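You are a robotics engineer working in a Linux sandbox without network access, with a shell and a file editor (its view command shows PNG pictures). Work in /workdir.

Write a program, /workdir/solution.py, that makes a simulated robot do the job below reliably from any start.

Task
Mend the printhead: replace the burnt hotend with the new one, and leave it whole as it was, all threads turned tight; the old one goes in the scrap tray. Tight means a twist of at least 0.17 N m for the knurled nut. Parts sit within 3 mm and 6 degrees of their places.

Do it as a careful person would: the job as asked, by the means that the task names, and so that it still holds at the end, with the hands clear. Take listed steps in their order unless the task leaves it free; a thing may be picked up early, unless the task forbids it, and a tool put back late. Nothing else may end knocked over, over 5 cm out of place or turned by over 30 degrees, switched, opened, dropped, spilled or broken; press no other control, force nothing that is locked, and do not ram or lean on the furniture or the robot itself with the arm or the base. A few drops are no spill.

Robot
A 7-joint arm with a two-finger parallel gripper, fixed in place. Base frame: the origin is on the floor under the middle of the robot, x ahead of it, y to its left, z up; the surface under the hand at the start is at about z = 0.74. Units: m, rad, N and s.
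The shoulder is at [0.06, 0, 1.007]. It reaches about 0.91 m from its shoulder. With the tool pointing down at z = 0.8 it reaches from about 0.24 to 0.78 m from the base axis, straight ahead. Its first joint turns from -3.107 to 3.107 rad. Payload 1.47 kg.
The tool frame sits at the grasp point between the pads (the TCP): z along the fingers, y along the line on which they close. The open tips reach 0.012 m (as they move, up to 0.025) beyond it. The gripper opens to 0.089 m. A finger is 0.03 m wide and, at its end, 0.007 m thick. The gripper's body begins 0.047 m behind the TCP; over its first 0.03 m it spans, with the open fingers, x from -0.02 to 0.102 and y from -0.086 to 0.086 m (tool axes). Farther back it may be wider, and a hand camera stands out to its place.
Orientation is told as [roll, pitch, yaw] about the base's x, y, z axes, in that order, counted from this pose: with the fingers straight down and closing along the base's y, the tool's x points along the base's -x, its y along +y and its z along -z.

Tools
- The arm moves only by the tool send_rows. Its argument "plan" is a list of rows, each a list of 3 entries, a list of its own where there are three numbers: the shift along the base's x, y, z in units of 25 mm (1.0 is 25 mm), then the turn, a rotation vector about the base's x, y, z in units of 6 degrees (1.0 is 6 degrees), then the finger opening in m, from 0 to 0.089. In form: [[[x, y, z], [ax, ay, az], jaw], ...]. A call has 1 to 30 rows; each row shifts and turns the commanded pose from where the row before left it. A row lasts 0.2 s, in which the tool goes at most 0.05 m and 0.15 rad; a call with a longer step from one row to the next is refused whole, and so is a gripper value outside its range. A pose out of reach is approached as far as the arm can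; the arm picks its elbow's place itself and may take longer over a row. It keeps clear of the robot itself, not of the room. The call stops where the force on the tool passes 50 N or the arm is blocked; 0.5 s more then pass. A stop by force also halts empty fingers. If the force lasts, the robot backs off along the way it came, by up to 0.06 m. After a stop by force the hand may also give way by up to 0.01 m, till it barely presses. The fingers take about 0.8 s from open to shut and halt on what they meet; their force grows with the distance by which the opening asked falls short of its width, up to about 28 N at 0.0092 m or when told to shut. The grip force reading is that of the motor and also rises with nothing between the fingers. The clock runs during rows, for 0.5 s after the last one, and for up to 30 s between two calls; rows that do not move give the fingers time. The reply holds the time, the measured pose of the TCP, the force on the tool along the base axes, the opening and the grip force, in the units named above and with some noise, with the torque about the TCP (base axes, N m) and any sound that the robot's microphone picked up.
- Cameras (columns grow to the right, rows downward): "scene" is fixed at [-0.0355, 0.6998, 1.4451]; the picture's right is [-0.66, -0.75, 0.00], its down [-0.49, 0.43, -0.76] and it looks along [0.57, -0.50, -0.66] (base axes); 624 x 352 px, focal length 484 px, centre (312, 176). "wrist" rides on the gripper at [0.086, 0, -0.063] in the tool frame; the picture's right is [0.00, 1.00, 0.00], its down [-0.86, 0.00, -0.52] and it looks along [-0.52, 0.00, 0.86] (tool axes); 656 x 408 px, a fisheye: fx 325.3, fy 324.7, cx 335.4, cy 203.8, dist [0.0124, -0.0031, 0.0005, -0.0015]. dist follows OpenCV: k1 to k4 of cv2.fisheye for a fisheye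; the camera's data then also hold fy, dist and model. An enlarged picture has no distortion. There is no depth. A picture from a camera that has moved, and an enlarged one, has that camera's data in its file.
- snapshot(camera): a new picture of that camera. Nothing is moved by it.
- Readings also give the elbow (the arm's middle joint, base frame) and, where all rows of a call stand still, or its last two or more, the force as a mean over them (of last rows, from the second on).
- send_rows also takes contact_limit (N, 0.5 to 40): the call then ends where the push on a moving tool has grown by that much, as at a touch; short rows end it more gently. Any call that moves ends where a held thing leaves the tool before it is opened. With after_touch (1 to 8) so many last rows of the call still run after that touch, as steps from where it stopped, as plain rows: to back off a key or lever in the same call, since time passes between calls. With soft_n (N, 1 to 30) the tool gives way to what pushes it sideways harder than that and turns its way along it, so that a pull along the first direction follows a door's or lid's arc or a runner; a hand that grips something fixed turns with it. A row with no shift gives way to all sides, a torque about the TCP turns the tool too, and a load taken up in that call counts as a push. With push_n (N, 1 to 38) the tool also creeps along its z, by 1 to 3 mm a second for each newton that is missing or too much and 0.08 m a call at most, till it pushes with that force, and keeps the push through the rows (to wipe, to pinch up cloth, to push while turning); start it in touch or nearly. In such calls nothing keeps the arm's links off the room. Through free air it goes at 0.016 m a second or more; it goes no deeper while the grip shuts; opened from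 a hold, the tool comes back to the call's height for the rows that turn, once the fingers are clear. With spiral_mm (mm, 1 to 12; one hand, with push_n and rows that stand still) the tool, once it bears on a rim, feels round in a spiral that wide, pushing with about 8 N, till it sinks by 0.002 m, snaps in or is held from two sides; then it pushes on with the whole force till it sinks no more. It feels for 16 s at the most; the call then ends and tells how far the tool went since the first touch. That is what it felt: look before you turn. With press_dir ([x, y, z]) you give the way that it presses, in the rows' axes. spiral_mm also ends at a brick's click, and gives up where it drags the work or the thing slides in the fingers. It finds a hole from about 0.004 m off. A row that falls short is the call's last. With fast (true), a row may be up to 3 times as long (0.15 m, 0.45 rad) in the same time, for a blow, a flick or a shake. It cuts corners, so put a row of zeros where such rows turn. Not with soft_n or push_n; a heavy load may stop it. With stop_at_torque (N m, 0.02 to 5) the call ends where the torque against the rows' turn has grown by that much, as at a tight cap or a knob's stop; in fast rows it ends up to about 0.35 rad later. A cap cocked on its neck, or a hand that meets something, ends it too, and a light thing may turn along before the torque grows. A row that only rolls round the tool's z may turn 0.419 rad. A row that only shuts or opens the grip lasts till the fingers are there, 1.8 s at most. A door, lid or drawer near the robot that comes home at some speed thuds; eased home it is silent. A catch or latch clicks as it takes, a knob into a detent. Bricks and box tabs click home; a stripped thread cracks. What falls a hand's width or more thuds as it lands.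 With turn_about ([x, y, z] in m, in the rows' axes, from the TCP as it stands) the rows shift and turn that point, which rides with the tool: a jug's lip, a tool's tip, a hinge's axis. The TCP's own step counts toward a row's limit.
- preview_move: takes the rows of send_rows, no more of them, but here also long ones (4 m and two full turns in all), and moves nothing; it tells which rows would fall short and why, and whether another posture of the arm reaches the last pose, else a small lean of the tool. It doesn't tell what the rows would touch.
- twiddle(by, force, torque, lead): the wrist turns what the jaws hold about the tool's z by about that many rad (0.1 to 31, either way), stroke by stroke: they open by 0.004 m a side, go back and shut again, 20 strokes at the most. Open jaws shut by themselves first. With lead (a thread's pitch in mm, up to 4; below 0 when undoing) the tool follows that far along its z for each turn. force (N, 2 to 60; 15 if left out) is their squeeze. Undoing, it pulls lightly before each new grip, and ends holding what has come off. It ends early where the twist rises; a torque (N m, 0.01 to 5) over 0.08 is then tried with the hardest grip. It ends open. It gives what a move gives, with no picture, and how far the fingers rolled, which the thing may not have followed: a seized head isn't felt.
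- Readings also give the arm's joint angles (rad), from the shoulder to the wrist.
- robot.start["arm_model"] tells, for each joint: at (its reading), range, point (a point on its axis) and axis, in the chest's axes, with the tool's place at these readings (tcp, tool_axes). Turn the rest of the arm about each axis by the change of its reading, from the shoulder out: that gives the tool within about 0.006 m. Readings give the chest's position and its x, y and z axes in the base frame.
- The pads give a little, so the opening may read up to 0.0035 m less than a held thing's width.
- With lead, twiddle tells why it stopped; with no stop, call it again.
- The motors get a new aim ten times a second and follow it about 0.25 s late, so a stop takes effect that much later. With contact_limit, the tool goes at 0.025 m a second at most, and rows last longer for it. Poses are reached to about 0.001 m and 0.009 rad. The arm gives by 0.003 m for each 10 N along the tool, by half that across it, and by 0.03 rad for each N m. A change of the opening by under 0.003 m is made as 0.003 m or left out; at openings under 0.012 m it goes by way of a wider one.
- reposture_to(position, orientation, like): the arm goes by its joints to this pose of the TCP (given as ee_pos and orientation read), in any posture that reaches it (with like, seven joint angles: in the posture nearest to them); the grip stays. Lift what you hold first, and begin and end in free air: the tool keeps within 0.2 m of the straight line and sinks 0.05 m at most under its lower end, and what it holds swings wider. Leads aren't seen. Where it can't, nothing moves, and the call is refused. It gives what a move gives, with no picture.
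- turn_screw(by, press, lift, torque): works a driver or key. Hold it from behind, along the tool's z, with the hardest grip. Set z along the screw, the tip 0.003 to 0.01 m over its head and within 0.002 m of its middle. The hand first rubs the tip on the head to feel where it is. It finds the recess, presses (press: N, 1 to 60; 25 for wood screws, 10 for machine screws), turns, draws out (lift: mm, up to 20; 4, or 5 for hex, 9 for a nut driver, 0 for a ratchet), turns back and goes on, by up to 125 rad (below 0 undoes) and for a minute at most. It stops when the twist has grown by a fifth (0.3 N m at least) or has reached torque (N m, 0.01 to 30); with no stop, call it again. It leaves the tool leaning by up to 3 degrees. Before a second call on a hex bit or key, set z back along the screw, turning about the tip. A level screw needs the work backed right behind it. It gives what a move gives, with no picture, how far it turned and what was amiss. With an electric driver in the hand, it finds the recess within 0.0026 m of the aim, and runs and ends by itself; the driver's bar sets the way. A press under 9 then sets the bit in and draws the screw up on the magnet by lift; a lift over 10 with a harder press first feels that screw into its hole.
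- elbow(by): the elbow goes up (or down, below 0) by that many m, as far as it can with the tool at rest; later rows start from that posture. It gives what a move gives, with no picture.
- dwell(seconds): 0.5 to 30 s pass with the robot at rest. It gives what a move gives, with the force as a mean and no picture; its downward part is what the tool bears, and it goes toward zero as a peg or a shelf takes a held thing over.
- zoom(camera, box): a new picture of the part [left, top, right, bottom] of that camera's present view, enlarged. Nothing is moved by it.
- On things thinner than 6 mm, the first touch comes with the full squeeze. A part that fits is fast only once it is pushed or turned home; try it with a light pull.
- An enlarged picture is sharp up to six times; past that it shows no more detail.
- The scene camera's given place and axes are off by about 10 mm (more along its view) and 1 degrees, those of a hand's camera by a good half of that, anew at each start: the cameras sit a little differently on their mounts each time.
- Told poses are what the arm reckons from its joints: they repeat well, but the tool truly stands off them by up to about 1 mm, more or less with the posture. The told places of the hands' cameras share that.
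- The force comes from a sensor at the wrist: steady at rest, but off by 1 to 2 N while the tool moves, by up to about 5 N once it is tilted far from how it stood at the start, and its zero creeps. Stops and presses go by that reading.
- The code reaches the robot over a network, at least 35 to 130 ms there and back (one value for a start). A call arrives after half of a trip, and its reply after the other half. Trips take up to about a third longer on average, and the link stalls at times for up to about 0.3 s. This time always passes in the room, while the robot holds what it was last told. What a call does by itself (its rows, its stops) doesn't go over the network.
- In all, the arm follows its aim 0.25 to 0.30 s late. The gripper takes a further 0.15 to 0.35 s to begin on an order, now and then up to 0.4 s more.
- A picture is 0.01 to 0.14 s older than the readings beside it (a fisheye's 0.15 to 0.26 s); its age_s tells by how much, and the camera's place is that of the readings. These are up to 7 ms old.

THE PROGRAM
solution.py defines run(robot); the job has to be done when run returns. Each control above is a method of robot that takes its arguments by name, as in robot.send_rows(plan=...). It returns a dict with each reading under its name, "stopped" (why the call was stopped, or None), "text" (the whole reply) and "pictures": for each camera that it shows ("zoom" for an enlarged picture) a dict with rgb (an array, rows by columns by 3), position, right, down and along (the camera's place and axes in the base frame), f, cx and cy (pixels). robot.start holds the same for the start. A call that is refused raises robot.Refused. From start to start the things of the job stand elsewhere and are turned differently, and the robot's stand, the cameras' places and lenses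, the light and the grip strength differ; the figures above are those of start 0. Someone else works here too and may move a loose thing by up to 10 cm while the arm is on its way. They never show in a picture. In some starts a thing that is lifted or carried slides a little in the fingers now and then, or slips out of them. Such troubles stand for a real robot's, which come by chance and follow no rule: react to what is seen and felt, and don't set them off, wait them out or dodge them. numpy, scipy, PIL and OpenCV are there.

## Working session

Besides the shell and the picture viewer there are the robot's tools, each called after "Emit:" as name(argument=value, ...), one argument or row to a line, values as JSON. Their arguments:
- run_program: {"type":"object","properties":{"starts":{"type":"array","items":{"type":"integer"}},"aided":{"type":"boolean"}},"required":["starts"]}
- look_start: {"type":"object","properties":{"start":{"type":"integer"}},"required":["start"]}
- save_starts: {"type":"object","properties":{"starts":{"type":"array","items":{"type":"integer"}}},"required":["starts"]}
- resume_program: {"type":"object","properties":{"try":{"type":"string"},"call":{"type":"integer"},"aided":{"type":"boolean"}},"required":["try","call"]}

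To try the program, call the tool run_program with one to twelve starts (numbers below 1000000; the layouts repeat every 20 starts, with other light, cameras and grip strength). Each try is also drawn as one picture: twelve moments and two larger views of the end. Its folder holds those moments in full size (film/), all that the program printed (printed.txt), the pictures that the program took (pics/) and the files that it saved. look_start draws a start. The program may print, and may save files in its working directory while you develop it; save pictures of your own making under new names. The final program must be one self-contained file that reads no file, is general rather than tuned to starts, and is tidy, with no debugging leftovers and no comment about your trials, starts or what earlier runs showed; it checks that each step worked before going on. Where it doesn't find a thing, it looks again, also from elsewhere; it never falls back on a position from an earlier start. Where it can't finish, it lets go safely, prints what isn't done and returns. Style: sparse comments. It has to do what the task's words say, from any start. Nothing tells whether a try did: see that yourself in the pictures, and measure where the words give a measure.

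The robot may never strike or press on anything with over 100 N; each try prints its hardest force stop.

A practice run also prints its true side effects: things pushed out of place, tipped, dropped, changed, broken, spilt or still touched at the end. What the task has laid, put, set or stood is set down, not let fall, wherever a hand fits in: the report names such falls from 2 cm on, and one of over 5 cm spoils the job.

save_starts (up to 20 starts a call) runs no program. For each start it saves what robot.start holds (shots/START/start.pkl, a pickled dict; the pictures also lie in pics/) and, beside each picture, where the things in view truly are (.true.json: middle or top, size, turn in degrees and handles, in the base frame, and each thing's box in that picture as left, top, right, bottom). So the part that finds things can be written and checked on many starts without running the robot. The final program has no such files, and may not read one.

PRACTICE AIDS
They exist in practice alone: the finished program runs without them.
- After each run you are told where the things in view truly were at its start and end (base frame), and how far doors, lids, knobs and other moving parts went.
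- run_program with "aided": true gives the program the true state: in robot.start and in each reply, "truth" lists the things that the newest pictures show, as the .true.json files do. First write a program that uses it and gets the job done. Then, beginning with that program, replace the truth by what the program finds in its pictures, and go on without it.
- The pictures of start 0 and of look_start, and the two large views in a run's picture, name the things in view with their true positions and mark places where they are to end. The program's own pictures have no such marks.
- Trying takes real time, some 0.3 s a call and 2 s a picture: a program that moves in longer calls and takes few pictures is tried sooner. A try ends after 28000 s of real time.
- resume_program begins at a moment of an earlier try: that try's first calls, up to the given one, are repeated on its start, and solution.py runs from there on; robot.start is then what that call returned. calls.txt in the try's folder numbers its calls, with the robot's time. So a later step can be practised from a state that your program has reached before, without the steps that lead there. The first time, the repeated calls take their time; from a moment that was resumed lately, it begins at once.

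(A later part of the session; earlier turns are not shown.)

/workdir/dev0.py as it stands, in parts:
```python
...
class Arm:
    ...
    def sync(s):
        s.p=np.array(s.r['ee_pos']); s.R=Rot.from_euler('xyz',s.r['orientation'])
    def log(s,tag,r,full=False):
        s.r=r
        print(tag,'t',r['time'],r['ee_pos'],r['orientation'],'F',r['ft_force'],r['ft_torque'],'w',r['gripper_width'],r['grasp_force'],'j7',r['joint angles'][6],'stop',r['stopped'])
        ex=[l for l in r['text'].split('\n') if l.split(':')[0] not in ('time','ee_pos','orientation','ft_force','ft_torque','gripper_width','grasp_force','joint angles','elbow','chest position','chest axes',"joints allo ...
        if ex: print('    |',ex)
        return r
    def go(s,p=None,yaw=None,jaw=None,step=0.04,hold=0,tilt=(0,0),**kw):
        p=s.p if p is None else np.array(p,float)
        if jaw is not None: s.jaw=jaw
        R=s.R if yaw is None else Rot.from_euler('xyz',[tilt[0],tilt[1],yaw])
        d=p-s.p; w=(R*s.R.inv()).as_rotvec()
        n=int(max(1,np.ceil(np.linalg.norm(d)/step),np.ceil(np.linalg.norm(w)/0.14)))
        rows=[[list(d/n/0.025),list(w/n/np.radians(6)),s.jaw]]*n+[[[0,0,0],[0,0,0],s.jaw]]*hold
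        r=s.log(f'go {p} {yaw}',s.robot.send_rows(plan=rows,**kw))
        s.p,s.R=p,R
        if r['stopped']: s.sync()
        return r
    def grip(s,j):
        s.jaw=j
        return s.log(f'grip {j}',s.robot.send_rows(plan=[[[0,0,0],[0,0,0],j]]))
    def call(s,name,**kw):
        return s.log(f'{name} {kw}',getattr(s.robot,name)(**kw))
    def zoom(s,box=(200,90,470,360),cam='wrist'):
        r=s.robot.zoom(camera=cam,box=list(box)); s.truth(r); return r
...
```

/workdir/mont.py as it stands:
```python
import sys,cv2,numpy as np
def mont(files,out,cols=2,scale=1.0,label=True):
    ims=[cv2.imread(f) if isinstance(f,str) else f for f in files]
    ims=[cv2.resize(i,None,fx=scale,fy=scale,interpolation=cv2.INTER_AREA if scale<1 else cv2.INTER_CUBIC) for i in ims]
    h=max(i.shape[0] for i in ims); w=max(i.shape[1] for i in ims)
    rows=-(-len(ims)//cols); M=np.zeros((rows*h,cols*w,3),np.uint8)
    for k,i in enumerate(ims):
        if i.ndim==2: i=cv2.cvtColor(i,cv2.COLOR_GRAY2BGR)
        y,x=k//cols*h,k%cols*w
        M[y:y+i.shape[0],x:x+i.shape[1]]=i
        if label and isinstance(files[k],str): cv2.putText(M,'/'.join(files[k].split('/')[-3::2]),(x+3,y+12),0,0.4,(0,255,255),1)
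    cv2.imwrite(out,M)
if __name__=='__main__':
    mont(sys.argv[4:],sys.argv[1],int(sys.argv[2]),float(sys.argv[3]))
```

Emit:
run_program(
  starts=[0],
  aided=true,
)

```text
start 0: the program ran to its end; ended at 59 s after 38 calls; force stops 0; side effects: none; picture: runs/003_start0/film.png
truly, at the start (base frame, m): new hotend middle [0.482, 0.379, 0.751], turned 98.0 degrees; purple clamp middle [0.465, 0.27, 0.774], turned -90.0 degrees; black fan middle [0.465, 0.27, 0.793], turned -90.0 degrees; grey fan cover middle [0.465, 0.27, 0.798], turned -90.0 degrees; knurled nut middle [0.465, 0.303, 0.813], turned -90.0 degrees; knurled nut middle [0.465, 0.237, 0.813], turned -90.0 degrees; burnt hotend middle [0.458, 0.27, 0.769], turned -90.0 degrees; scrap tray top [0.453, 0.48, 0.744], turned -84.0 degrees; leaflet middle [0.691, 0.235, 0.873], turned -88.0 degrees
truly, at the end (base frame, m): new hotend middle [0.482, 0.379, 0.751], turned 98.0 degrees; purple clamp middle [0.465, 0.27, 0.774], turned -90.0 degrees; black fan middle [0.465, 0.27, 0.793], turned -90.0 degrees; grey fan cover middle [0.465, 0.27, 0.798], turned -90.0 degrees; knurled nut middle [0.465, 0.303, 0.813], turned -90.0 degrees; knurled nut middle [0.465, 0.237, 0.813], turned -90.0 degrees; burnt hotend middle [0.458, 0.27, 0.769], turned -90.0 degrees; scrap tray top [0.453, 0.48, 0.744], turned -84.0 degrees; leaflet middle [0.691, 0.235, 0.873], turned -88.0 degrees; scrap tray middle [0.453, 0.48, 0.753], turned -84.0 degrees
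   purple clamp [0.465, 0.27, 0.774] -90.0 0
       black fan [0.465, 0.27, 0.793] -90.0 0
       grey fan cover [0.465, 0.27, 0.798] -90.0 0
       knurled nut [0.465, 0.303, 0.813] -90.0 0
       knurled nut [0.465, 0.237, 0.813] -90.0 0
       burnt hotend [0.458, 0.27, 0.769] -90.0 0
       new hotend [0.482, 0.379, 0.751] 98.0 0
       purple clamp [0.465, 0.27, 0.774] -90.0 0
       black fan [0.465, 0.27, 0.793] -90.0 0
       grey fan cover [0.465, 0.27, 0.798] -90.0 0
       knurled nut [0.465, 0.303, 0.813] -90.0 0
       knurled nut [0.465, 0.237, 0.813] -90.0 0
       burnt hotend [0.458, 0.27, 0.769] -90.0 0
grip 0.0 t 54.0 [0.465, 0.2342, 0.9203] [-0.002, 0.01, 1.229] F [0.1, 0.1, 0.2] [-0.01, 0.02, 0.0] w 0.0 23.2 j7 -2.991 stop None
    | ['mean force: [0.06, 0.13, 0.3]']
twiddle {'by': -6.28, 'force': 20, 'torque': 0.6, 'lead': -1.0} t 56.2 [0.465, 0.2342, 0.9203] [-0.002, 0.01, 1.229] F [0.0, 0.2, 0.3] [-0.03, 0.0, 0.0] w 0.0 22.5 j7 -2.991 stop the jaws are shut, and hold nothing
    | ['mean force: [0.07, 0.17, 0.31]', 'fingers rolled: 0.0', 'strokes: 0', 'stopped: the jaws are shut, and hold nothing']
       new hotend [0.482, 0.379, 0.751] 98.0 0
       purple clamp [0.465, 0.27, 0.774] -90.0 0
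       black fan [0.465, 0.27, 0.793] -90.0 0
       grey fan cover [0.465, 0.27, 0.798] -90.0 0
       knurled nut [0.465, 0.303, 0.813] -90.0 0
       knurled nut [0.465, 0.237, 0.813] -90.0 0
       burnt hotend [0.458, 0.27, 0.769] -90.0 0
twiddle {'by': -31, 'force': 20, 'torque': 0.6, 'lead': -1.0} t 58.5 [0.465, 0.2342, 0.9203] [-0.002, 0.01, 1.229] F [0.0, 0.2, 0.3] [-0.03, 0.01, 0.01] w 0.0 23.0 j7 -2.991 stop the jaws are shut, and hold nothing
    | ['mean force: [0.1, 0.18, 0.32]', 'fingers rolled: 0.0', 'strokes: 0', 'stopped: the jaws are shut, and hold nothing']
       new hotend [0.482, 0.379, 0.751] 98.0 0
       purple clamp [0.465, 0.27, 0.774] -90.0 0
       black fan [0.465, 0.27, 0.793] -90.0 0
       grey fan cover [0.465, 0.27, 0.798] -90.0 0
       knurled nut [0.465, 0.303, 0.813] -90.0 0
       knurled nut [0.465, 0.237, 0.813] -90.0 0
       burnt hotend [0.458, 0.27, 0.769] -90.0 0
       new hotend [0.482, 0.379, 0.751] 98.0 0
       purple clamp [0.465, 0.27, 0.774] -90.0 0
       black fan [0.465, 0.27, 0.793] -90.0 0
       grey fan cover [0.465, 0.27, 0.798] -90.0 0
       knurled nut [0.465, 0.303, 0.813] -90.0 0
       knurled nut [0.465, 0.237, 0.813] -90.0 0
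       burnt hotend [0.458, 0.27, 0.769] -90.0 0
```

```bash
cd /workdir; grep -v '^       ' runs/003_start0/printed.txt | cut -c1-260
```

```text
go [0.4  0.12 0.8 ] 1.5707963267948966 t 2.9 [0.4022, 0.1158, 0.847] [0.003, -0.003, 1.241] F [0.1, 0.1, 0.4] [-0.01, 0.01, 0.0] w 0.0887 0.0 j7 -3.063 stop None
    | ['out of reach, approached as far as the arm can: row 10 (row 10: joint 2, 7 at its end (1 is at the shoulder); short by 0.01 m and 0.07 rad)']
dwell {'seconds': 1} t 4.5 [0.4024, 0.1153, 0.8473] [0.002, 0.0, 1.239] F [0.0, 0.0, 0.4] [0.0, -0.01, 0.0] w 0.0887 0.0 j7 -3.061 stop None
    | ['mean force: [-0.07, 0.02, 0.41]']
grip 0.089 t 5.3 [0.4025, 0.1153, 0.8473] [0.002, -0.001, 1.239] F [-0.1, 0.0, 0.4] [0.0, -0.02, 0.0] w 0.0887 0.0 j7 -3.061 stop None
    | ['mean force: [-0.07, 0.04, 0.42]']
go [0.4   0.12  0.775] None t 6.2 [0.4017, 0.116, 0.8385] [0.002, 0.0, 1.239] F [0.1, -0.1, 0.2] [0.01, 0.01, 0.0] w 0.0887 0.0 j7 -3.068 stop None
    | ['out of reach, approached as far as the arm can: row 1 (row 1: joint 2, 7 at its end (1 is at the shoulder); short by 0.016 m and 0.0 rad)']
go [0.4  0.12 0.74] None t 8.7 [0.4003, 0.1174, 0.8244] [-0.003, 0.012, 1.23] F [0.5, -0.1, 0.3] [0.02, 0.08, 0.0] w 0.0887 0.0 j7 -3.061 stop None
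    | ['out of reach, approached as far as the arm can: row 9 (row 9: joint 2, 7 at its end (1 is at the shoulder); short by 0.003 m and 0.017 rad)']
dwell {'seconds': 0.5} t 9.8 [0.4003, 0.1175, 0.8244] [-0.003, 0.01, 1.23] F [0.4, -0.1, 0.3] [0.02, 0.06, 0.0] w 0.0887 0.0 j7 -3.061 stop None
    | ['mean force: [0.5, -0.1, 0.27]']
go [0.4  0.12 0.78] None t 11.3 [0.3998, 0.1176, 0.8639] [-0.003, 0.01, 1.23] F [-0.1, 0.1, 0.2] [0.0, -0.01, 0.0] w 0.0887 0.0 j7 -3.03 stop None
    | ['mean force: [-0.23, 0.24, 0.48]']
grip 0.06 t 12.5 [0.3998, 0.1176, 0.8639] [-0.003, 0.01, 1.23] F [0.0, 0.1, 0.1] [-0.01, 0.0, 0.0] w 0.06 0.0 j7 -3.03 stop None
    | ['mean force: [0.02, 0.08, 0.16]']
go [0.4   0.12  0.775] None t 13.4 [0.3999, 0.1175, 0.8589] [-0.003, 0.012, 1.229] F [0.0, 0.1, 0.3] [-0.02, 0.0, 0.0] w 0.06 0.1 j7 -3.037 stop None
go [0.4  0.12 0.74] None t 17.7 [0.4001, 0.1174, 0.8247] [-0.001, 0.01, 1.23] F [0.3, 0.1, 0.3] [-0.02, 0.04, 0.0] w 0.06 0.1 j7 -3.063 stop None
dwell {'seconds': 0.5} t 18.8 [0.4002, 0.1173, 0.8248] [-0.003, 0.01, 1.23] F [0.3, 0.2, 0.4] [-0.03, 0.04, 0.0] w 0.06 0.1 j7 -3.063 stop None
    | ['mean force: [0.29, 0.14, 0.42]']
go [0.4  0.12 0.78] None t 20.3 [0.3998, 0.1177, 0.8646] [-0.003, 0.012, 1.23] F [0.3, 0.1, 0.3] [-0.01, 0.05, 0.0] w 0.06 0.0 j7 -3.047 stop None
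    | ['mean force: [0.17, 0.04, 0.58]']
grip 0.046 t 21.6 [0.3999, 0.1177, 0.8646] [-0.003, 0.01, 1.23] F [0.3, 0.0, 0.3] [0.0, 0.04, 0.0] w 0.0461 0.0 j7 -3.047 stop None
    | ['mean force: [0.28, 0.08, 0.25]']
go [0.4   0.12  0.775] None t 22.4 [0.3999, 0.1178, 0.8594] [-0.001, 0.012, 1.23] F [0.0, -0.2, 0.1] [0.03, -0.01, 0.0] w 0.0461 0.1 j7 -3.051 stop None
go [0.4  0.12 0.74] None t 26.7 [0.4001, 0.1175, 0.8257] [-0.001, 0.01, 1.23] F [0.2, -0.2, 0.2] [0.03, 0.02, 0.0] w 0.0461 0.0 j7 -3.061 stop None
dwell {'seconds': 0.5} t 27.8 [0.4001, 0.1173, 0.8256] [-0.003, 0.012, 1.23] F [0.1, -0.2, 0.3] [0.03, 0.01, 0.0] w 0.0461 0.0 j7 -3.061 stop None
    | ['mean force: [0.1, -0.14, 0.25]']
go [0.4  0.12 0.78] None t 29.3 [0.4001, 0.118, 0.8659] [-0.003, 0.012, 1.23] F [0.0, 0.1, 0.3] [-0.02, 0.0, 0.0] w 0.0461 0.0 j7 -3.049 stop None
    | ['mean force: [-0.19, 0.13, 0.58]']
grip 0.025 t 30.8 [0.4001, 0.118, 0.8658] [-0.003, 0.012, 1.23] F [-0.1, 0.2, 0.4] [-0.04, -0.01, 0.0] w 0.0248 0.2 j7 -3.049 stop None
    | ['mean force: [-0.02, 0.13, 0.3]']
go [0.4   0.12  0.775] None t 31.6 [0.4, 0.1178, 0.8607] [-0.003, 0.012, 1.229] F [0.0, -0.1, 0.2] [0.01, -0.01, 0.0] w 0.0248 0.1 j7 -3.051 stop None
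go [0.4  0.12 0.74] None t 35.9 [0.4003, 0.1177, 0.8261] [-0.001, 0.01, 1.23] F [0.0, 0.3, 0.1] [-0.05, 0.0, 0.0] w 0.0248 0.0 j7 -3.061 stop None
dwell {'seconds': 0.5} t 37.0 [0.4003, 0.1177, 0.8263] [-0.003, 0.01, 1.23] F [0.0, 0.3, 0.1] [-0.05, 0.01, 0.0] w 0.0248 0.0 j7 -3.061 stop None
    | ['mean force: [-0.05, 0.28, 0.19]']
go [0.4  0.12 0.78] None t 38.5 [0.4, 0.1177, 0.8665] [-0.003, 0.012, 1.23] F [0.1, -0.2, 0.1] [0.03, 0.01, -0.01] w 0.0248 0.1 j7 -3.051 stop None
    | ['mean force: [-0.15, -0.1, 0.6]']
grip 0.0 t 40.0 [0.4, 0.1176, 0.8664] [-0.003, 0.012, 1.23] F [0.1, -0.1, 0.2] [0.01, 0.01, -0.01] w 0.0 22.9 j7 -3.051 stop None
    | ['mean force: [0.06, -0.07, 0.16]']
go [0.4   0.12  0.775] None t 40.8 [0.4002, 0.1174, 0.8614] [-0.003, 0.012, 1.229] F [0.2, -0.1, 0.4] [0.01, 0.03, 0.0] w 0.0 22.9 j7 -3.053 stop None
go [0.4  0.12 0.74] None t 45.1 [0.4001, 0.1175, 0.8274] [-0.001, 0.012, 1.23] F [0.3, -0.1, 0.4] [0.02, 0.05, 0.0] w 0.0 22.5 j7 -3.061 stop None
dwell {'seconds': 0.5} t 46.2 [0.4002, 0.1175, 0.8275] [-0.003, 0.012, 1.23] F [0.2, -0.1, 0.3] [0.02, 0.03, 0.0] w 0.0 22.5 j7 -3.061 stop None
    | ['mean force: [0.18, -0.11, 0.35]']
go [0.4  0.12 0.78] None t 47.7 [0.3999, 0.1178, 0.8673] [-0.003, 0.012, 1.23] F [0.0, 0.0, 0.0] [-0.01, 0.0, 0.0] w 0.0 22.5 j7 -3.051 stop None
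    | ['mean force: [-0.18, -0.08, 0.25]']
go [0.4  0.12 0.88] None t 49.1 [0.3997, 0.1177, 0.9675] [-0.003, 0.01, 1.23] F [0.3, 0.2, 0.2] [-0.04, 0.05, 0.0] w 0.0399 0.1 j7 -3.032 stop None
go [0.465 0.237 0.88 ] None t 50.6 [0.4652, 0.2339, 0.9671] [0.0, 0.014, 1.227] F [0.0, 0.2, 0.0] [-0.04, 0.0, 0.0] w 0.0399 0.0 j7 -3.0 stop None
go [0.465 0.237 0.833] None t 52.3 [0.4651, 0.2342, 0.9202] [-0.002, 0.01, 1.229] F [0.0, 0.1, 0.3] [-0.02, 0.01, 0.0] w 0.0399 0.2 j7 -2.991 stop None
grip 0.0 t 54.0 [0.465, 0.2342, 0.9203] [-0.002, 0.01, 1.229] F [0.1, 0.1, 0.2] [-0.01, 0.02, 0.0] w 0.0 23.2 j7 -2.991 stop None
    | ['mean force: [0.06, 0.13, 0.3]']
twiddle {'by': -6.28, 'force': 20, 'torque': 0.6, 'lead': -1.0} t 56.2 [0.465, 0.2342, 0.9203] [-0.002, 0.01, 1.229] F [0.0, 0.2, 0.3] [-0.03, 0.0, 0.0] w 0.0 22.5 j7 -2.991 stop the jaws are shut, and hold nothing
    | ['mean force: [0.07, 0.17, 0.31]', 'fingers rolled: 0.0', 'strokes: 0', 'stopped: the jaws are shut, and hold nothing']
twiddle {'by': -31, 'force': 20, 'torque': 0.6, 'lead': -1.0} t 58.5 [0.465, 0.2342, 0.9203] [-0.002, 0.01, 1.229] F [0.0, 0.2, 0.3] [-0.03, 0.01, 0.01] w 0.0 23.0 j7 -2.991 stop the jaws are shut, and hold nothing
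    | ['mean force: [0.1, 0.18, 0.32]', 'fingers rolled: 0.0', 'strokes: 0', 'stopped: the jaws are shut, and hold nothing']
```

```bash
cd /workdir; sed -i "s/        if r\['stopped'\]: s.sync()/        if r['stopped'] or 'out of reach' in r['text']: s.sync()/" dev0.py; cat dev0.py > solution.py; cat >> solution.py <<'EOF'
def run(robot):
    a=Arm(robot)
    a.go([0.40,0.12,0.80],-np.pi/2)
    print(a.r['text'])
    a.call('dwell',seconds=1)
    for j in [0.089,0.06,0.046,0.025,0.0]:
        a.grip(j); a.go([0.40,0.12,0.775])
        a.go([0.40,0.12,0.74],step=0.002,contact_limit=2)
        a.call('dwell',seconds=0.5)
        a.go([0.40,0.12,0.78],hold=2)
    a.go([0.40,0.12,0.88],jaw=0.04)
    a.go([0.465,0.237,0.88],-np.pi)
    a.go([0.465,0.237,0.833],step=0.01)
    a.zoom()
    a.zoom((270,130,400,260),'scene')
    a.grip(0.0)
    a.call('twiddle',by=-6.28,force=20,torque=0.6,lead=-1.0)
    a.zoom()
    a.call('twiddle',by=-31,force=20,torque=0.6,lead=-1.0)
    a.zoom()
    a.zoom((270,130,400,260),'scene')
EOF
```

```text
(no output)
```

Emit:
run_program(
  starts=[0],
  aided=true,
)

```text
start 0: the program ran to its end; ended at 147 s after 38 calls; force stops 0; side effects: none; picture: runs/004_start0/film.png
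truly, at the start (base frame, m): new hotend middle [0.482, 0.379, 0.751], turned 98.0 degrees; purple clamp middle [0.465, 0.27, 0.774], turned -90.0 degrees; black fan middle [0.465, 0.27, 0.793], turned -90.0 degrees; grey fan cover middle [0.465, 0.27, 0.798], turned -90.0 degrees; knurled nut middle [0.465, 0.303, 0.813], turned -90.0 degrees; knurled nut middle [0.465, 0.237, 0.813], turned -90.0 degrees; burnt hotend middle [0.458, 0.27, 0.769], turned -90.0 degrees; scrap tray top [0.453, 0.48, 0.744], turned -84.0 degrees; leaflet middle [0.691, 0.235, 0.873], turned -88.0 degrees
truly, at the end (base frame, m): new hotend middle [0.482, 0.379, 0.751], turned 98.0 degrees; purple clamp middle [0.465, 0.27, 0.774], turned -90.0 degrees; black fan middle [0.465, 0.27, 0.793], turned -90.0 degrees; grey fan cover middle [0.465, 0.27, 0.798], turned -90.0 degrees; knurled nut middle [0.465, 0.303, 0.813], turned -90.0 degrees; knurled nut middle [0.465, 0.237, 0.817], turned 99.0 degrees; burnt hotend middle [0.458, 0.27, 0.769], turned -90.0 degrees; scrap tray top [0.453, 0.48, 0.744], turned -84.0 degrees; leaflet middle [0.691, 0.235, 0.873], turned -88.0 degrees; scrap tray middle [0.453, 0.48, 0.753], turned -84.0 degrees
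4, 0.003, -3.138] F [0.2, 0.2, 0.4] [-0.04, 0.03, 0.0] w 0.0399 0.0 j7 0.354 stop None
       new hotend [0.482, 0.379, 0.751] 98.0 0
       purple clamp [0.465, 0.27, 0.774] -90.0 0
       black fan [0.465, 0.27, 0.793] -90.0 0
       grey fan cover [0.465, 0.27, 0.798] -90.0 0
       knurled nut [0.465, 0.303, 0.813] -90.0 0
       knurled nut [0.465, 0.237, 0.813] -90.0 0
       burnt hotend [0.458, 0.27, 0.769] -90.0 0
       new hotend [0.482, 0.379, 0.751] 98.0 0
       purple clamp [0.465, 0.27, 0.774] -90.0 0
       black fan [0.465, 0.27, 0.793] -90.0 0
       grey fan cover [0.465, 0.27, 0.798] -90.0 0
       knurled nut [0.465, 0.303, 0.813] -90.0 0
       knurled nut [0.465, 0.237, 0.813] -90.0 0
       burnt hotend [0.458, 0.27, 0.769] -90.0 0
grip 0.0 t 48.0 [0.4644, 0.2366, 0.8328] [-0.005, 0.004, -3.137] F [0.2, 2.6, 0.0] [0.03, 0.01, 0.02] w 0.0248 28.1 j7 0.353 stop None
    | ['mean force: [0.25, 1.63, 0.15]']
twiddle {'by': -6.28, 'force': 20, 'torque': 0.6, 'lead': -1.0} t 72.2 [0.4642, 0.2369, 0.8342] [-0.004, 0.005, 0.0] F [0.1, -0.1, 0.1] [0.02, 0.03, 0.0] w 0.0381 0.0 j7 -2.618 stop None
    | ['mean force: [0.15, -0.09, 0.09]', 'fingers rolled: -6.283', 'strokes: 3']
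       new hotend [0.482, 0.379, 0.751] 98.0 0
       purple clamp [0.465, 0.27, 0.774] -90.0 0
       black fan [0.465, 0.27, 0.793] -90.0 0
       grey fan cover [0.465, 0.27, 0.798] -90.0 0
       knurled nut [0.465, 0.303, 0.813] -90.0 0
       knurled nut [0.465, 0.237, 0.814] -90.0 0
       burnt hotend [0.458, 0.27, 0.769] -90.0 0
twiddle {'by': -31, 'force': 20, 'torque': 0.6, 'lead': -1.0} t 147.1 [0.4652, 0.237, 0.8368] [0.0, -0.003, 0.176] F [-0.2, 0.0, 0.5] [0.0, -0.02, 0.01] w 0.0381 0.0 j7 -2.702 stop None
    | ['mean force: [-0.11, -0.03, 0.46]', 'fingers rolled: -15.882', 'strokes: 6']
       new hotend [0.482, 0.379, 0.751] 98.0 0
       purple clamp [0.465, 0.27, 0.774] -90.0 0
       black fan [0.465, 0.27, 0.793] -90.0 0
       grey fan cover [0.465, 0.27, 0.798] -90.0 0
       knurled nut [0.465, 0.303, 0.813] -90.0 0
       knurled nut [0.465, 0.237, 0.817] 99.0 0
       burnt hotend [0.458, 0.27, 0.769] -90.0 0
       new hotend [0.482, 0.379, 0.751] 98.0 0
       purple clamp [0.465, 0.27, 0.774] -90.0 0
       black fan [0.465, 0.27, 0.793] -90.0 0
       grey fan cover [0.465, 0.27, 0.798] -90.0 0
       knurled nut [0.465, 0.303, 0.813] -90.0 0
       knurled nut [0.465, 0.237, 0.817] 99.0 0
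       burnt hotend [0.458, 0.27, 0.769] -90.0 0
```

```bash
cd /workdir; grep -v '^       [^k]' runs/004_start0/printed.txt | cut -c1-300
```

```text
go [0.4  0.12 0.8 ] -1.5707963267948966 t 3.0 [0.3994, 0.1204, 0.8006] [0.002, 0.0, -1.574] F [-0.1, -0.1, 0.3] [0.01, -0.01, 0.0] w 0.0887 0.0 j7 -1.147 stop None
time: 3.0
ee_pos: [0.3994, 0.1204, 0.8006]
orientation: [0.002, 0.0, -1.574]
ft_force: [-0.1, -0.1, 0.3]
ft_torque: [0.01, -0.01, 0.0]
gripper_width: 0.0887
grasp_force: 0.0
joint angles: [1.299, -0.065, -0.97, 2.639, -0.105, 0.539, -1.147]
elbow: [0.1049, -0.001, 1.3011]
joints allow a turn about the tool's z of: [4.189, -2.618]
chest position: [0.0001, 0.0, 1.0071]
chest axes: [[1.0, 0.0, 0.0], [0.0, 1.0, 0.0], [0.0, 0.0, 1.0]]
dwell {'seconds': 1} t 4.7 [0.3994, 0.1204, 0.8007] [0.004, 0.0, -1.573] F [0.0, -0.1, 0.3] [0.01, -0.01, 0.0] w 0.0887 0.0 j7 -1.15 stop None
    | ['mean force: [0.04, -0.15, 0.28]']
grip 0.089 t 5.5 [0.3994, 0.1204, 0.8006] [0.004, 0.0, -1.573] F [0.1, -0.2, 0.3] [0.02, 0.02, 0.0] w 0.0887 0.0 j7 -1.15 stop None
    | ['mean force: [0.03, -0.14, 0.29]']
go [0.4   0.12  0.775] None t 6.4 [0.3991, 0.1201, 0.7752] [0.0, 0.0, -1.572] F [-0.4, 0.5, 0.1] [-0.07, -0.05, 0.01] w 0.0887 0.0 j7 -1.339 stop None
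go [0.4  0.12 0.74] None t 9.9 [0.3995, 0.1206, 0.7524] [0.002, 0.0, -1.572] F [0.0, 0.4, 1.0] [-0.03, 0.0, -0.01] w 0.0887 0.0 j7 -1.501 stop stopped in row 14: the force on the tool changed by as much as was asked; the commanded pose now lies on the row's line, as far along as the tool got
    | ["stopped in row 14: the force on the tool changed by as much as was asked; the commanded pose now lies on the row's line, as far along as the tool got"]
dwell {'seconds': 0.5} t 11.0 [0.3995, 0.1206, 0.7524] [0.002, 0.0, -1.572] F [0.1, 0.3, 1.0] [-0.02, 0.01, -0.01] w 0.0887 0.0 j7 -1.501 stop None
    | ['mean force: [0.14, 0.35, 0.92]']
go [0.4  0.12 0.78] None t 12.3 [0.3999, 0.12, 0.7802] [0.003, 0.0, -1.573] F [0.2, -0.2, 0.3] [0.03, 0.03, -0.01] w 0.0887 0.0 j7 -1.3 stop None
    | ['mean force: [-0.15, -0.23, 0.61]']
grip 0.06 t 13.8 [0.3999, 0.12, 0.7802] [0.003, 0.0, -1.573] F [0.1, -0.1, 0.2] [0.02, 0.01, 0.0] w 0.06 0.1 j7 -1.3 stop None
    | ['mean force: [0.12, -0.13, 0.28]']
go [0.4   0.12  0.775] None t 14.6 [0.4001, 0.1197, 0.7749] [0.003, 0.0, -1.573] F [0.3, 0.4, 0.2] [-0.05, 0.03, 0.0] w 0.06 0.0 j7 -1.346 stop None
go [0.4  0.12 0.74] None t 17.1 [0.4004, 0.1194, 0.7611] [0.002, 0.0, -1.573] F [0.0, -0.5, 1.0] [-0.01, 0.02, 0.02] w 0.06 0.1 j7 -1.449 stop stopped in row 9: the force on the tool changed by as much as was asked; the commanded pose now lies on the row's line, as far along as the tool got
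    | ["stopped in row 9: the force on the tool changed by as much as was asked; the commanded pose now lies on the row's line, as far along as the tool got"]
dwell {'seconds': 0.5} t 18.3 [0.4003, 0.1195, 0.7611] [0.003, 0.0, -1.573] F [0.1, -0.3, 0.9] [-0.01, 0.01, 0.02] w 0.06 0.1 j7 -1.447 stop None
    | ['mean force: [0.2, -0.32, 0.97]']
go [0.4  0.12 0.78] None t 19.5 [0.3992, 0.1204, 0.7798] [0.003, 0.0, -1.573] F [0.3, 0.1, 0.3] [-0.01, 0.05, 0.0] w 0.06 0.0 j7 -1.299 stop None
    | ['mean force: [0.05, -0.03, 0.5]']
grip 0.046 t 21.0 [0.3993, 0.1204, 0.7799] [0.003, 0.0, -1.573] F [0.2, 0.1, 0.3] [-0.01, 0.02, 0.0] w 0.0461 0.0 j7 -1.299 stop None
    | ['mean force: [0.22, 0.0, 0.27]']
go [0.4   0.12  0.775] None t 21.9 [0.3993, 0.1204, 0.7748] [0.003, 0.0, -1.573] F [0.0, 0.0, 0.3] [0.01, 0.0, 0.0] w 0.0461 0.0 j7 -1.34 stop None
go [0.4  0.12 0.74] None t 24.1 [0.3999, 0.1203, 0.7634] [0.002, 0.0, -1.571] F [-0.3, 0.0, 1.4] [-0.04, 0.0, 0.02] w 0.0461 0.3 j7 -1.428 stop stopped in row 8: the force on the tool changed by as much as was asked; the commanded pose now lies on the row's line, as far along as the tool got
    | ["stopped in row 8: the force on the tool changed by as much as was asked; the commanded pose now lies on the row's line, as far along as the tool got"]
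dwell {'seconds': 0.5} t 25.2 [0.3998, 0.1203, 0.7634] [0.003, 0.0, -1.573] F [-0.2, 0.3, 1.1] [-0.05, -0.02, 0.01] w 0.0461 0.1 j7 -1.428 stop None
    | ['mean force: [-0.22, 0.12, 0.98]']
go [0.4  0.12 0.78] None t 26.5 [0.3994, 0.1202, 0.7802] [0.003, 0.0, -1.573] F [0.0, 0.0, 0.4] [0.01, -0.01, -0.01] w 0.0461 0.0 j7 -1.297 stop None
    | ['mean force: [-0.17, -0.05, 0.48]']
grip 0.025 t 28.0 [0.3994, 0.1202, 0.7802] [0.003, 0.0, -1.573] F [0.0, 0.1, 0.3] [-0.01, -0.01, 0.0] w 0.0248 0.1 j7 -1.297 stop None
    | ['mean force: [0.04, -0.02, 0.36]']
go [0.4   0.12  0.775] None t 28.9 [0.3997, 0.1197, 0.7749] [0.003, 0.0, -1.573] F [0.1, -0.1, 0.5] [0.02, 0.02, 0.0] w 0.0248 0.1 j7 -1.34 stop None
go [0.4  0.12 0.74] None t 30.9 [0.3994, 0.1196, 0.7651] [0.003, 0.0, -1.573] F [0.1, 0.0, 0.1] [0.0, 0.02, 0.0] w 0.0248 0.1 j7 -1.414 stop stopped in row 7: the force on the tool changed by as much as was asked; the commanded pose now lies on the row's line, as far along as the tool got
    | ["stopped in row 7: the force on the tool changed by as much as was asked; the commanded pose now lies on the row's line, as far along as the tool got"]
dwell {'seconds': 0.5} t 32.0 [0.3994, 0.1195, 0.7651] [0.003, 0.0, -1.573] F [0.3, 0.1, 0.3] [0.0, 0.03, 0.0] w 0.0248 0.1 j7 -1.414 stop None
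    | ['mean force: [0.26, 0.15, 0.35]']
go [0.4  0.12 0.78] None t 33.2 [0.4008, 0.1202, 0.7804] [0.003, 0.002, -1.573] F [0.2, 0.0, 0.2] [-0.01, 0.02, 0.0] w 0.0248 0.2 j7 -1.302 stop None
    | ['mean force: [-0.15, -0.04, 0.52]']
grip 0.0 t 34.7 [0.4008, 0.1202, 0.7804] [0.003, 0.002, -1.573] F [0.0, 0.1, 0.3] [-0.01, 0.0, 0.0] w 0.0 22.9 j7 -1.302 stop None
    | ['mean force: [0.11, -0.01, 0.27]']
go [0.4   0.12  0.775] None t 35.6 [0.4001, 0.1199, 0.775] [0.003, 0.002, -1.573] F [0.0, 0.0, 0.3] [0.0, -0.01, 0.0] w 0.0 22.7 j7 -1.342 stop None
go [0.4  0.12 0.74] None t 37.8 [0.4003, 0.1208, 0.7642] [0.003, 0.0, -1.573] F [-0.2, 0.2, 0.9] [0.02, 0.01, 0.0] w 0.0 22.7 j7 -1.421 stop stopped in row 8: the force on the tool changed by as much as was asked; the commanded pose now lies on the row's line, as far along as the tool got
    | ["stopped in row 8: the force on the tool changed by as much as was asked; the commanded pose now lies on the row's line, as far along as the tool got"]
dwell {'seconds': 0.5} t 38.9 [0.4003, 0.1207, 0.7642] [0.003, 0.002, -1.573] F [0.1, 0.0, 0.5] [0.03, 0.01, 0.0] w 0.0 22.8 j7 -1.421 stop None
    | ['mean force: [0.02, 0.09, 0.61]']
go [0.4  0.12 0.78] None t 40.2 [0.3995, 0.1196, 0.7802] [0.003, 0.002, -1.573] F [0.2, 0.0, 0.2] [0.0, 0.03, 0.0] w 0.0 23.0 j7 -1.293 stop None
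    | ['mean force: [0.04, -0.14, 0.43]']
go [0.4  0.12 0.88] None t 41.5 [0.4, 0.1183, 0.8802] [0.007, 0.002, -1.573] F [0.1, 0.2, 0.4] [-0.04, 0.02, -0.01] w 0.0399 0.0 j7 -0.958 stop None
go [0.465 0.237 0.88 ] -3.141592653589793 t 44.5 [0.4651, 0.236, 0.8798] [-0.004, 0.003, -3.14] F [0.2, 0.3, 0.1] [-0.04, 0.02, 0.01] w 0.0399 0.1 j7 0.433 stop None
go [0.465 0.237 0.833] None t 46.2 [0.4647, 0.2358, 0.833] [-0.004, 0.003, -3.138] F [0.2, 0.2, 0.4] [-0.04, 0.03, 0.0] w 0.0399 0.0 j7 0.354 stop None
       knurled nut [0.465, 0.303, 0.813] -90.0 0
       knurled nut [0.465, 0.237, 0.813] -90.0 0
       knurled nut [0.465, 0.303, 0.813] -90.0 0
       knurled nut [0.465, 0.237, 0.813] -90.0 0
grip 0.0 t 48.0 [0.4644, 0.2366, 0.8328] [-0.005, 0.004, -3.137] F [0.2, 2.6, 0.0] [0.03, 0.01, 0.02] w 0.0248 28.1 j7 0.353 stop None
    | ['mean force: [0.25, 1.63, 0.15]']
twiddle {'by': -6.28, 'force': 20, 'torque': 0.6, 'lead': -1.0} t 72.2 [0.4642, 0.2369, 0.8342] [-0.004, 0.005, 0.0] F [0.1, -0.1, 0.1] [0.02, 0.03, 0.0] w 0.0381 0.0 j7 -2.618 stop None
    | ['mean force: [0.15, -0.09, 0.09]', 'fingers rolled: -6.283', 'strokes: 3']
       knurled nut [0.465, 0.303, 0.813] -90.0 0
       knurled nut [0.465, 0.237, 0.814] -90.0 0
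twiddle {'by': -31, 'force': 20, 'torque': 0.6, 'lead': -1.0} t 147.1 [0.4652, 0.237, 0.8368] [0.0, -0.003, 0.176] F [-0.2, 0.0, 0.5] [0.0, -0.02, 0.01] w 0.0381 0.0 j7 -2.702 stop None
    | ['mean force: [-0.11, -0.03, 0.46]', 'fingers rolled: -15.882', 'strokes: 6']
       knurled nut [0.465, 0.303, 0.813] -90.0 0
       knurled nut [0.465, 0.237, 0.817] 99.0 0
       knurled nut [0.465, 0.303, 0.813] -90.0 0
       knurled nut [0.465, 0.237, 0.817] 99.0 0
```

```bash
cd /workdir; cat dev0.py > solution.py; cat >> solution.py <<'EOF'
def run(robot):
    a=Arm(robot)
    for k in range(5):
        t=time.time()
        r=a.call('twiddle',by=-31,force=20,torque=0.6,lead=-1.0)
        print('real',time.time()-t)
        a.zoom()
        if r['gripper_width']<0.028: break
    a.sync(); a.jaw=0
    a.go(a.p+[0,0,0.02],step=0.005)
    a.zoom()
    a.go(a.p+[0,0,0.02],-np.pi/2)
    a.zoom()
EOF
```

```text
(no output)
```

Emit:
resume_program(
  try="004_start0",
  call=38,
  aided=true,
)

```text
start 0: the program ran to its end; ended at 273 s after 8 calls; force stops 0; side effects: ph nut1 is still touched; picture: runs/005_start0/film.png
truly, at the start (base frame, m): new hotend middle [0.482, 0.379, 0.751], turned 98.0 degrees; purple clamp middle [0.465, 0.27, 0.774], turned -90.0 degrees; black fan middle [0.465, 0.27, 0.793], turned -90.0 degrees; grey fan cover middle [0.465, 0.27, 0.798], turned -90.0 degrees; knurled nut middle [0.465, 0.303, 0.813], turned -90.0 degrees; knurled nut middle [0.465, 0.237, 0.813], turned -90.0 degrees; burnt hotend middle [0.458, 0.27, 0.769], turned -90.0 degrees; scrap tray top [0.453, 0.48, 0.744], turned -84.0 degrees; leaflet middle [0.691, 0.235, 0.873], turned -88.0 degrees
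truly, at the end (base frame, m): new hotend middle [0.482, 0.379, 0.751], turned 98.0 degrees; purple clamp middle [0.465, 0.27, 0.774], turned -90.0 degrees; black fan middle [0.465, 0.27, 0.793], turned -90.0 degrees; grey fan cover middle [0.465, 0.27, 0.798], turned -90.0 degrees; knurled nut middle [0.465, 0.303, 0.813], turned -90.0 degrees; knurled nut middle [0.465, 0.237, 0.863], turned -53.0 degrees; burnt hotend middle [0.458, 0.27, 0.769], turned -90.0 degrees; scrap tray top [0.453, 0.48, 0.744], turned -84.0 degrees; leaflet middle [0.691, 0.235, 0.873], turned -88.0 degrees; scrap tray middle [0.453, 0.48, 0.753], turned -84.0 degrees
twiddle {'by': -31, 'force': 20, 'torque': 0.6, 'lead': -1.0} t 223.8 [0.4651, 0.2369, 0.8397] [0.005, 0.009, 0.166] F [0.0, 0.4, 0.3] [-0.05, 0.01, 0.01] w 0.0381 0.0 j7 -2.681 stop None
    | ['mean force: [0.01, 0.49, 0.3]', 'fingers rolled: -15.708', 'strokes: 6']
real 22.037672996520996
       new hotend [0.482, 0.379, 0.751] 98.0 0
       purple clamp [0.465, 0.27, 0.774] -90.0 0
       black fan [0.465, 0.27, 0.793] -90.0 0
       grey fan cover [0.465, 0.27, 0.798] -90.0 0
       knurled nut [0.465, 0.303, 0.813] -90.0 0
       knurled nut [0.465, 0.237, 0.819] -81.0 0
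       burnt hotend [0.458, 0.27, 0.769] -90.0 0
twiddle {'by': -31, 'force': 20, 'torque': 0.6, 'lead': -1.0} t 267.1 [0.4649, 0.2372, 0.8459] [0.002, 0.009, 0.157] F [-0.1, 0.1, -0.2] [-0.01, 0.0, 0.0] w 0.0248 27.9 j7 -2.67 stop it has come off its thread and is still held
    | ['fingers rolled: -6.283', 'strokes: 5', 'stopped: it has come off its thread and is still held']
real 14.21688723564148
       new hotend [0.482, 0.379, 0.751] 98.0 0
       purple clamp [0.465, 0.27, 0.774] -90.0 0
       black fan [0.465, 0.27, 0.793] -90.0 0
       grey fan cover [0.465, 0.27, 0.798] -90.0 0
       knurled nut [0.465, 0.303, 0.813] -90.0 0
       knurled nut [0.465, 0.237, 0.824] 45.0 1
       burnt hotend [0.458, 0.27, 0.769] -90.0 0
go [0.4649 0.2372 0.8659] None t 268.9 [0.465, 0.2373, 0.8657] [0.002, 0.009, 0.157] F [0.1, 0.4, -0.4] [-0.05, 0.03, 0.0] w 0.0248 28.3 j7 -2.693 stop None
       new hotend [0.482, 0.379, 0.751] 98.0 0
       purple clamp [0.465, 0.27, 0.774] -90.0 0
       black fan [0.465, 0.27, 0.793] -90.0 0
       grey fan cover [0.465, 0.27, 0.798] -90.0 0
       knurled nut [0.465, 0.303, 0.813] -90.0 0
       knurled nut [0.465, 0.237, 0.844] 45.0 1
       burnt hotend [0.458, 0.27, 0.769] -90.0 0
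go [0.4649 0.2372 0.8859] -1.5707963267948966 t 272.3 [0.465, 0.2367, 0.885] [-0.005, -0.005, -1.562] F [-0.1, -0.1, -0.4] [0.02, -0.01, 0.01] w 0.0248 28.2 j7 -1.004 stop None
       new hotend [0.482, 0.379, 0.751] 98.0 0
       purple clamp [0.465, 0.27, 0.774] -90.0 0
       black fan [0.465, 0.27, 0.793] -90.0 0
       grey fan cover [0.465, 0.27, 0.798] -90.0 0
       knurled nut [0.465, 0.303, 0.813] -90.0 0
       knurled nut [0.465, 0.237, 0.863] -53.0 0
       burnt hotend [0.458, 0.27, 0.769] -90.0 0
```

```bash
cd /workdir; ls runs; grep -v '^       [^k]' runs/005*/printed.txt | cut -c1-300; ls runs/005*/pics
```

```text
002_start0
003_start0
004_start0
005_start0
twiddle {'by': -31, 'force': 20, 'torque': 0.6, 'lead': -1.0} t 223.8 [0.4651, 0.2369, 0.8397] [0.005, 0.009, 0.166] F [0.0, 0.4, 0.3] [-0.05, 0.01, 0.01] w 0.0381 0.0 j7 -2.681 stop None
    | ['mean force: [0.01, 0.49, 0.3]', 'fingers rolled: -15.708', 'strokes: 6']
real 22.037672996520996
       knurled nut [0.465, 0.303, 0.813] -90.0 0
       knurled nut [0.465, 0.237, 0.819] -81.0 0
twiddle {'by': -31, 'force': 20, 'torque': 0.6, 'lead': -1.0} t 267.1 [0.4649, 0.2372, 0.8459] [0.002, 0.009, 0.157] F [-0.1, 0.1, -0.2] [-0.01, 0.0, 0.0] w 0.0248 27.9 j7 -2.67 stop it has come off its thread and is still held
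    | ['fingers rolled: -6.283', 'strokes: 5', 'stopped: it has come off its thread and is still held']
real 14.21688723564148
       knurled nut [0.465, 0.303, 0.813] -90.0 0
       knurled nut [0.465, 0.237, 0.824] 45.0 1
go [0.4649 0.2372 0.8659] None t 268.9 [0.465, 0.2373, 0.8657] [0.002, 0.009, 0.157] F [0.1, 0.4, -0.4] [-0.05, 0.03, 0.0] w 0.0248 28.3 j7 -2.693 stop None
       knurled nut [0.465, 0.303, 0.813] -90.0 0
       knurled nut [0.465, 0.237, 0.844] 45.0 1
go [0.4649 0.2372 0.8859] -1.5707963267948966 t 272.3 [0.465, 0.2367, 0.885] [-0.005, -0.005, -1.562] F [-0.1, -0.1, -0.4] [0.02, -0.01, 0.01] w 0.0248 28.2 j7 -1.004 stop None
       knurled nut [0.465, 0.303, 0.813] -90.0 0
       knurled nut [0.465, 0.237, 0.863] -53.0 0
048_zoom.json
048_zoom.png
051_zoom.json
051_zoom.png
054_zoom.json
054_zoom.png
056_zoom.json
056_zoom.png
058_zoom.json
058_zoom.png
```

```bash
cd /workdir; python3 mont.py /tmp/a.png 3 0.75 runs/004_start0/pics/*_zoom.png; ls runs/004_start0/pics/;  python3 mont.py /tmp/b.png 3 0.75 runs/005_start0/pics/05[468]_zoom.png
```

```text
000_scene.json
000_scene.png
000_wrist.json
000_wrist.png
038_zoom.json
038_zoom.png
039_zoom.json
039_zoom.png
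043_zoom.json
043_zoom.png
046_zoom.json
046_zoom.png
047_zoom.json
047_zoom.png
```

View /tmp/a.png

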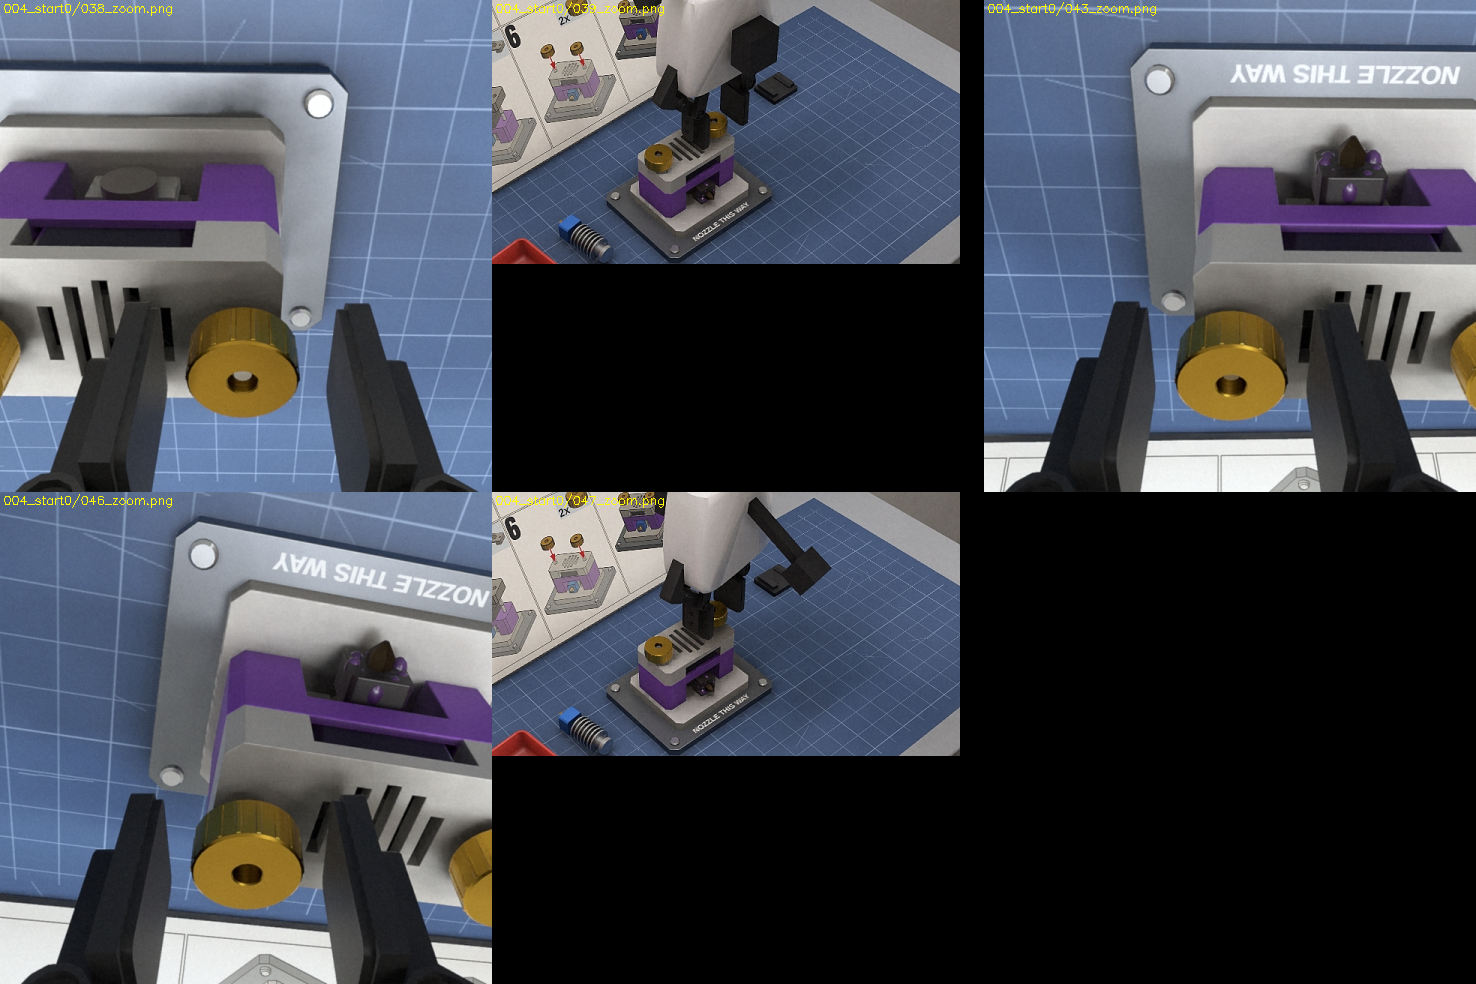

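View /tmp/b.png

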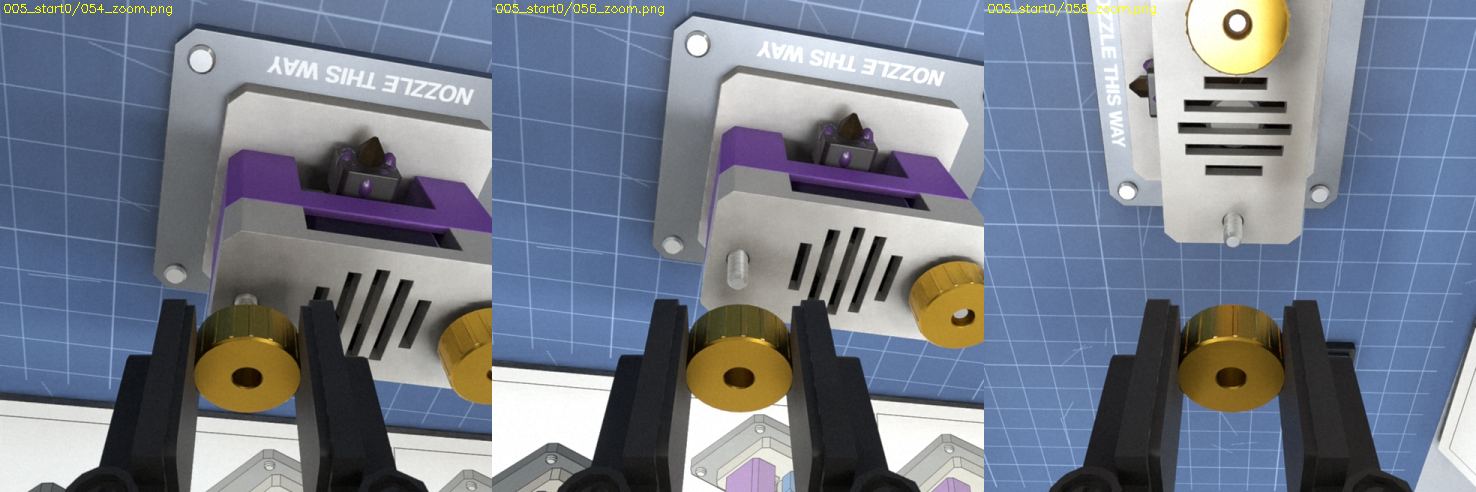

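```bash
cd /workdir; cat >> dev0.py <<'EOF'
    def fine(s,p,yaw,**kw):
        s.go(p,yaw,**kw)
        for k in range(3):
            e=np.array(p)-s.r['ee_pos']; w=(Rot.from_euler('z',yaw)*Rot.from_euler('xyz',s.r['orientation']).inv()).as_rotvec()
            if np.linalg.norm(e)<0.0003 and np.linalg.norm(w)<0.004: break
            s.log('  fine',s.robot.send_rows(plan=[[list(e/0.025),list(w/np.radians(6)),s.jaw]]))
    def put(s,xy,yaw,zlow,opening):
        s.go([xy[0],xy[1],s.p[2]],yaw)
        s.go([xy[0],xy[1],zlow+0.008])
        s.go([xy[0],xy[1],zlow-0.005],step=0.001,contact_limit=2)
        s.grip(opening)
        s.go([xy[0],xy[1],zlow+0.03],step=0.01)
    def save(s,name,box=(150,30,520,400),cam='wrist'):
        r=s.zoom(box,cam); pickle.dump(r,open(name+'.pkl','wb')); cv2.imwrite(name+'.png',r['pictures']['zoom']['rgb'][...,::-1])
EOF
cat dev0.py > solution.py; cat >> solution.py <<'EOF'
def run(robot):
    a=Arm(robot); a.jaw=0; H=-np.pi/2
    a.put((0.35,0.17),H,0.766,0.04)
    a.save('nut_mat')
    a.go([0.35,0.17,0.88]); a.go([0.465,0.303,0.88],-np.pi)
    a.fine([0.465,0.303,0.833],-np.pi,step=0.01)
    for k in range(5):
        r=a.call('twiddle',by=-31,force=20,torque=0.6,lead=-1.0)
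        if r['gripper_width']<0.028: break
    a.sync(); a.jaw=0
    a.go(a.p+[0,0,0.03],step=0.005)
    a.go(a.p,H)
    a.put((0.35,0.11),H,0.766,0.04)
    a.go([0.35,0.11,0.88],jaw=0.062); a.go([0.465,0.27,0.88],H)
    a.save('cover_on')
    a.fine([0.465,0.27,0.816],H,step=0.01)
    a.grip(0)
    a.save('cover_held0')
    a.go([0.465,0.27,0.85],step=0.003)
    a.save('cover_held1')
    a.put((0.35,0.26),H,0.766,0.062)
    a.save('cover_mat')
    a.go([0.35,0.26,0.87],jaw=0.056); a.go([0.465,0.27,0.87],H)
    a.save('fan_on')
    a.fine([0.465,0.27,0.816],H,step=0.01)
    a.grip(0)
    a.save('fan_held0')
    a.go([0.465,0.27,0.85],step=0.003)
    a.save('fan_held1')
    a.put((0.35,0.36),H,0.77,0.056)
    a.save('fan_mat')
    a.go([0.35,0.36,0.87],jaw=0.062); a.go([0.465,0.27,0.87],H)
    a.save('clamp_on')
    a.fine([0.465,0.27,0.797],H,step=0.01)
    a.grip(0)
    a.save('clamp_held0')
    a.go([0.465,0.27,0.865],step=0.003)
    a.save('clamp_held1')
    a.put((0.46,0.14),H,0.779,0.062)
    a.save('clamp_mat')
    a.go([0.46,0.14,0.87],jaw=0.034); a.go([0.465,0.27,0.87],H)
    a.save('hot_on_side')
    a.go([0.465,0.27,0.87],-np.pi)
    a.save('hot_on_back')
    a.go([0.465,0.27,0.83],-np.pi)
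    a.save('hot_on_back2')
    a.save('scene',(270,150,380,260),'scene')
EOF
```

```text
(no output)
```

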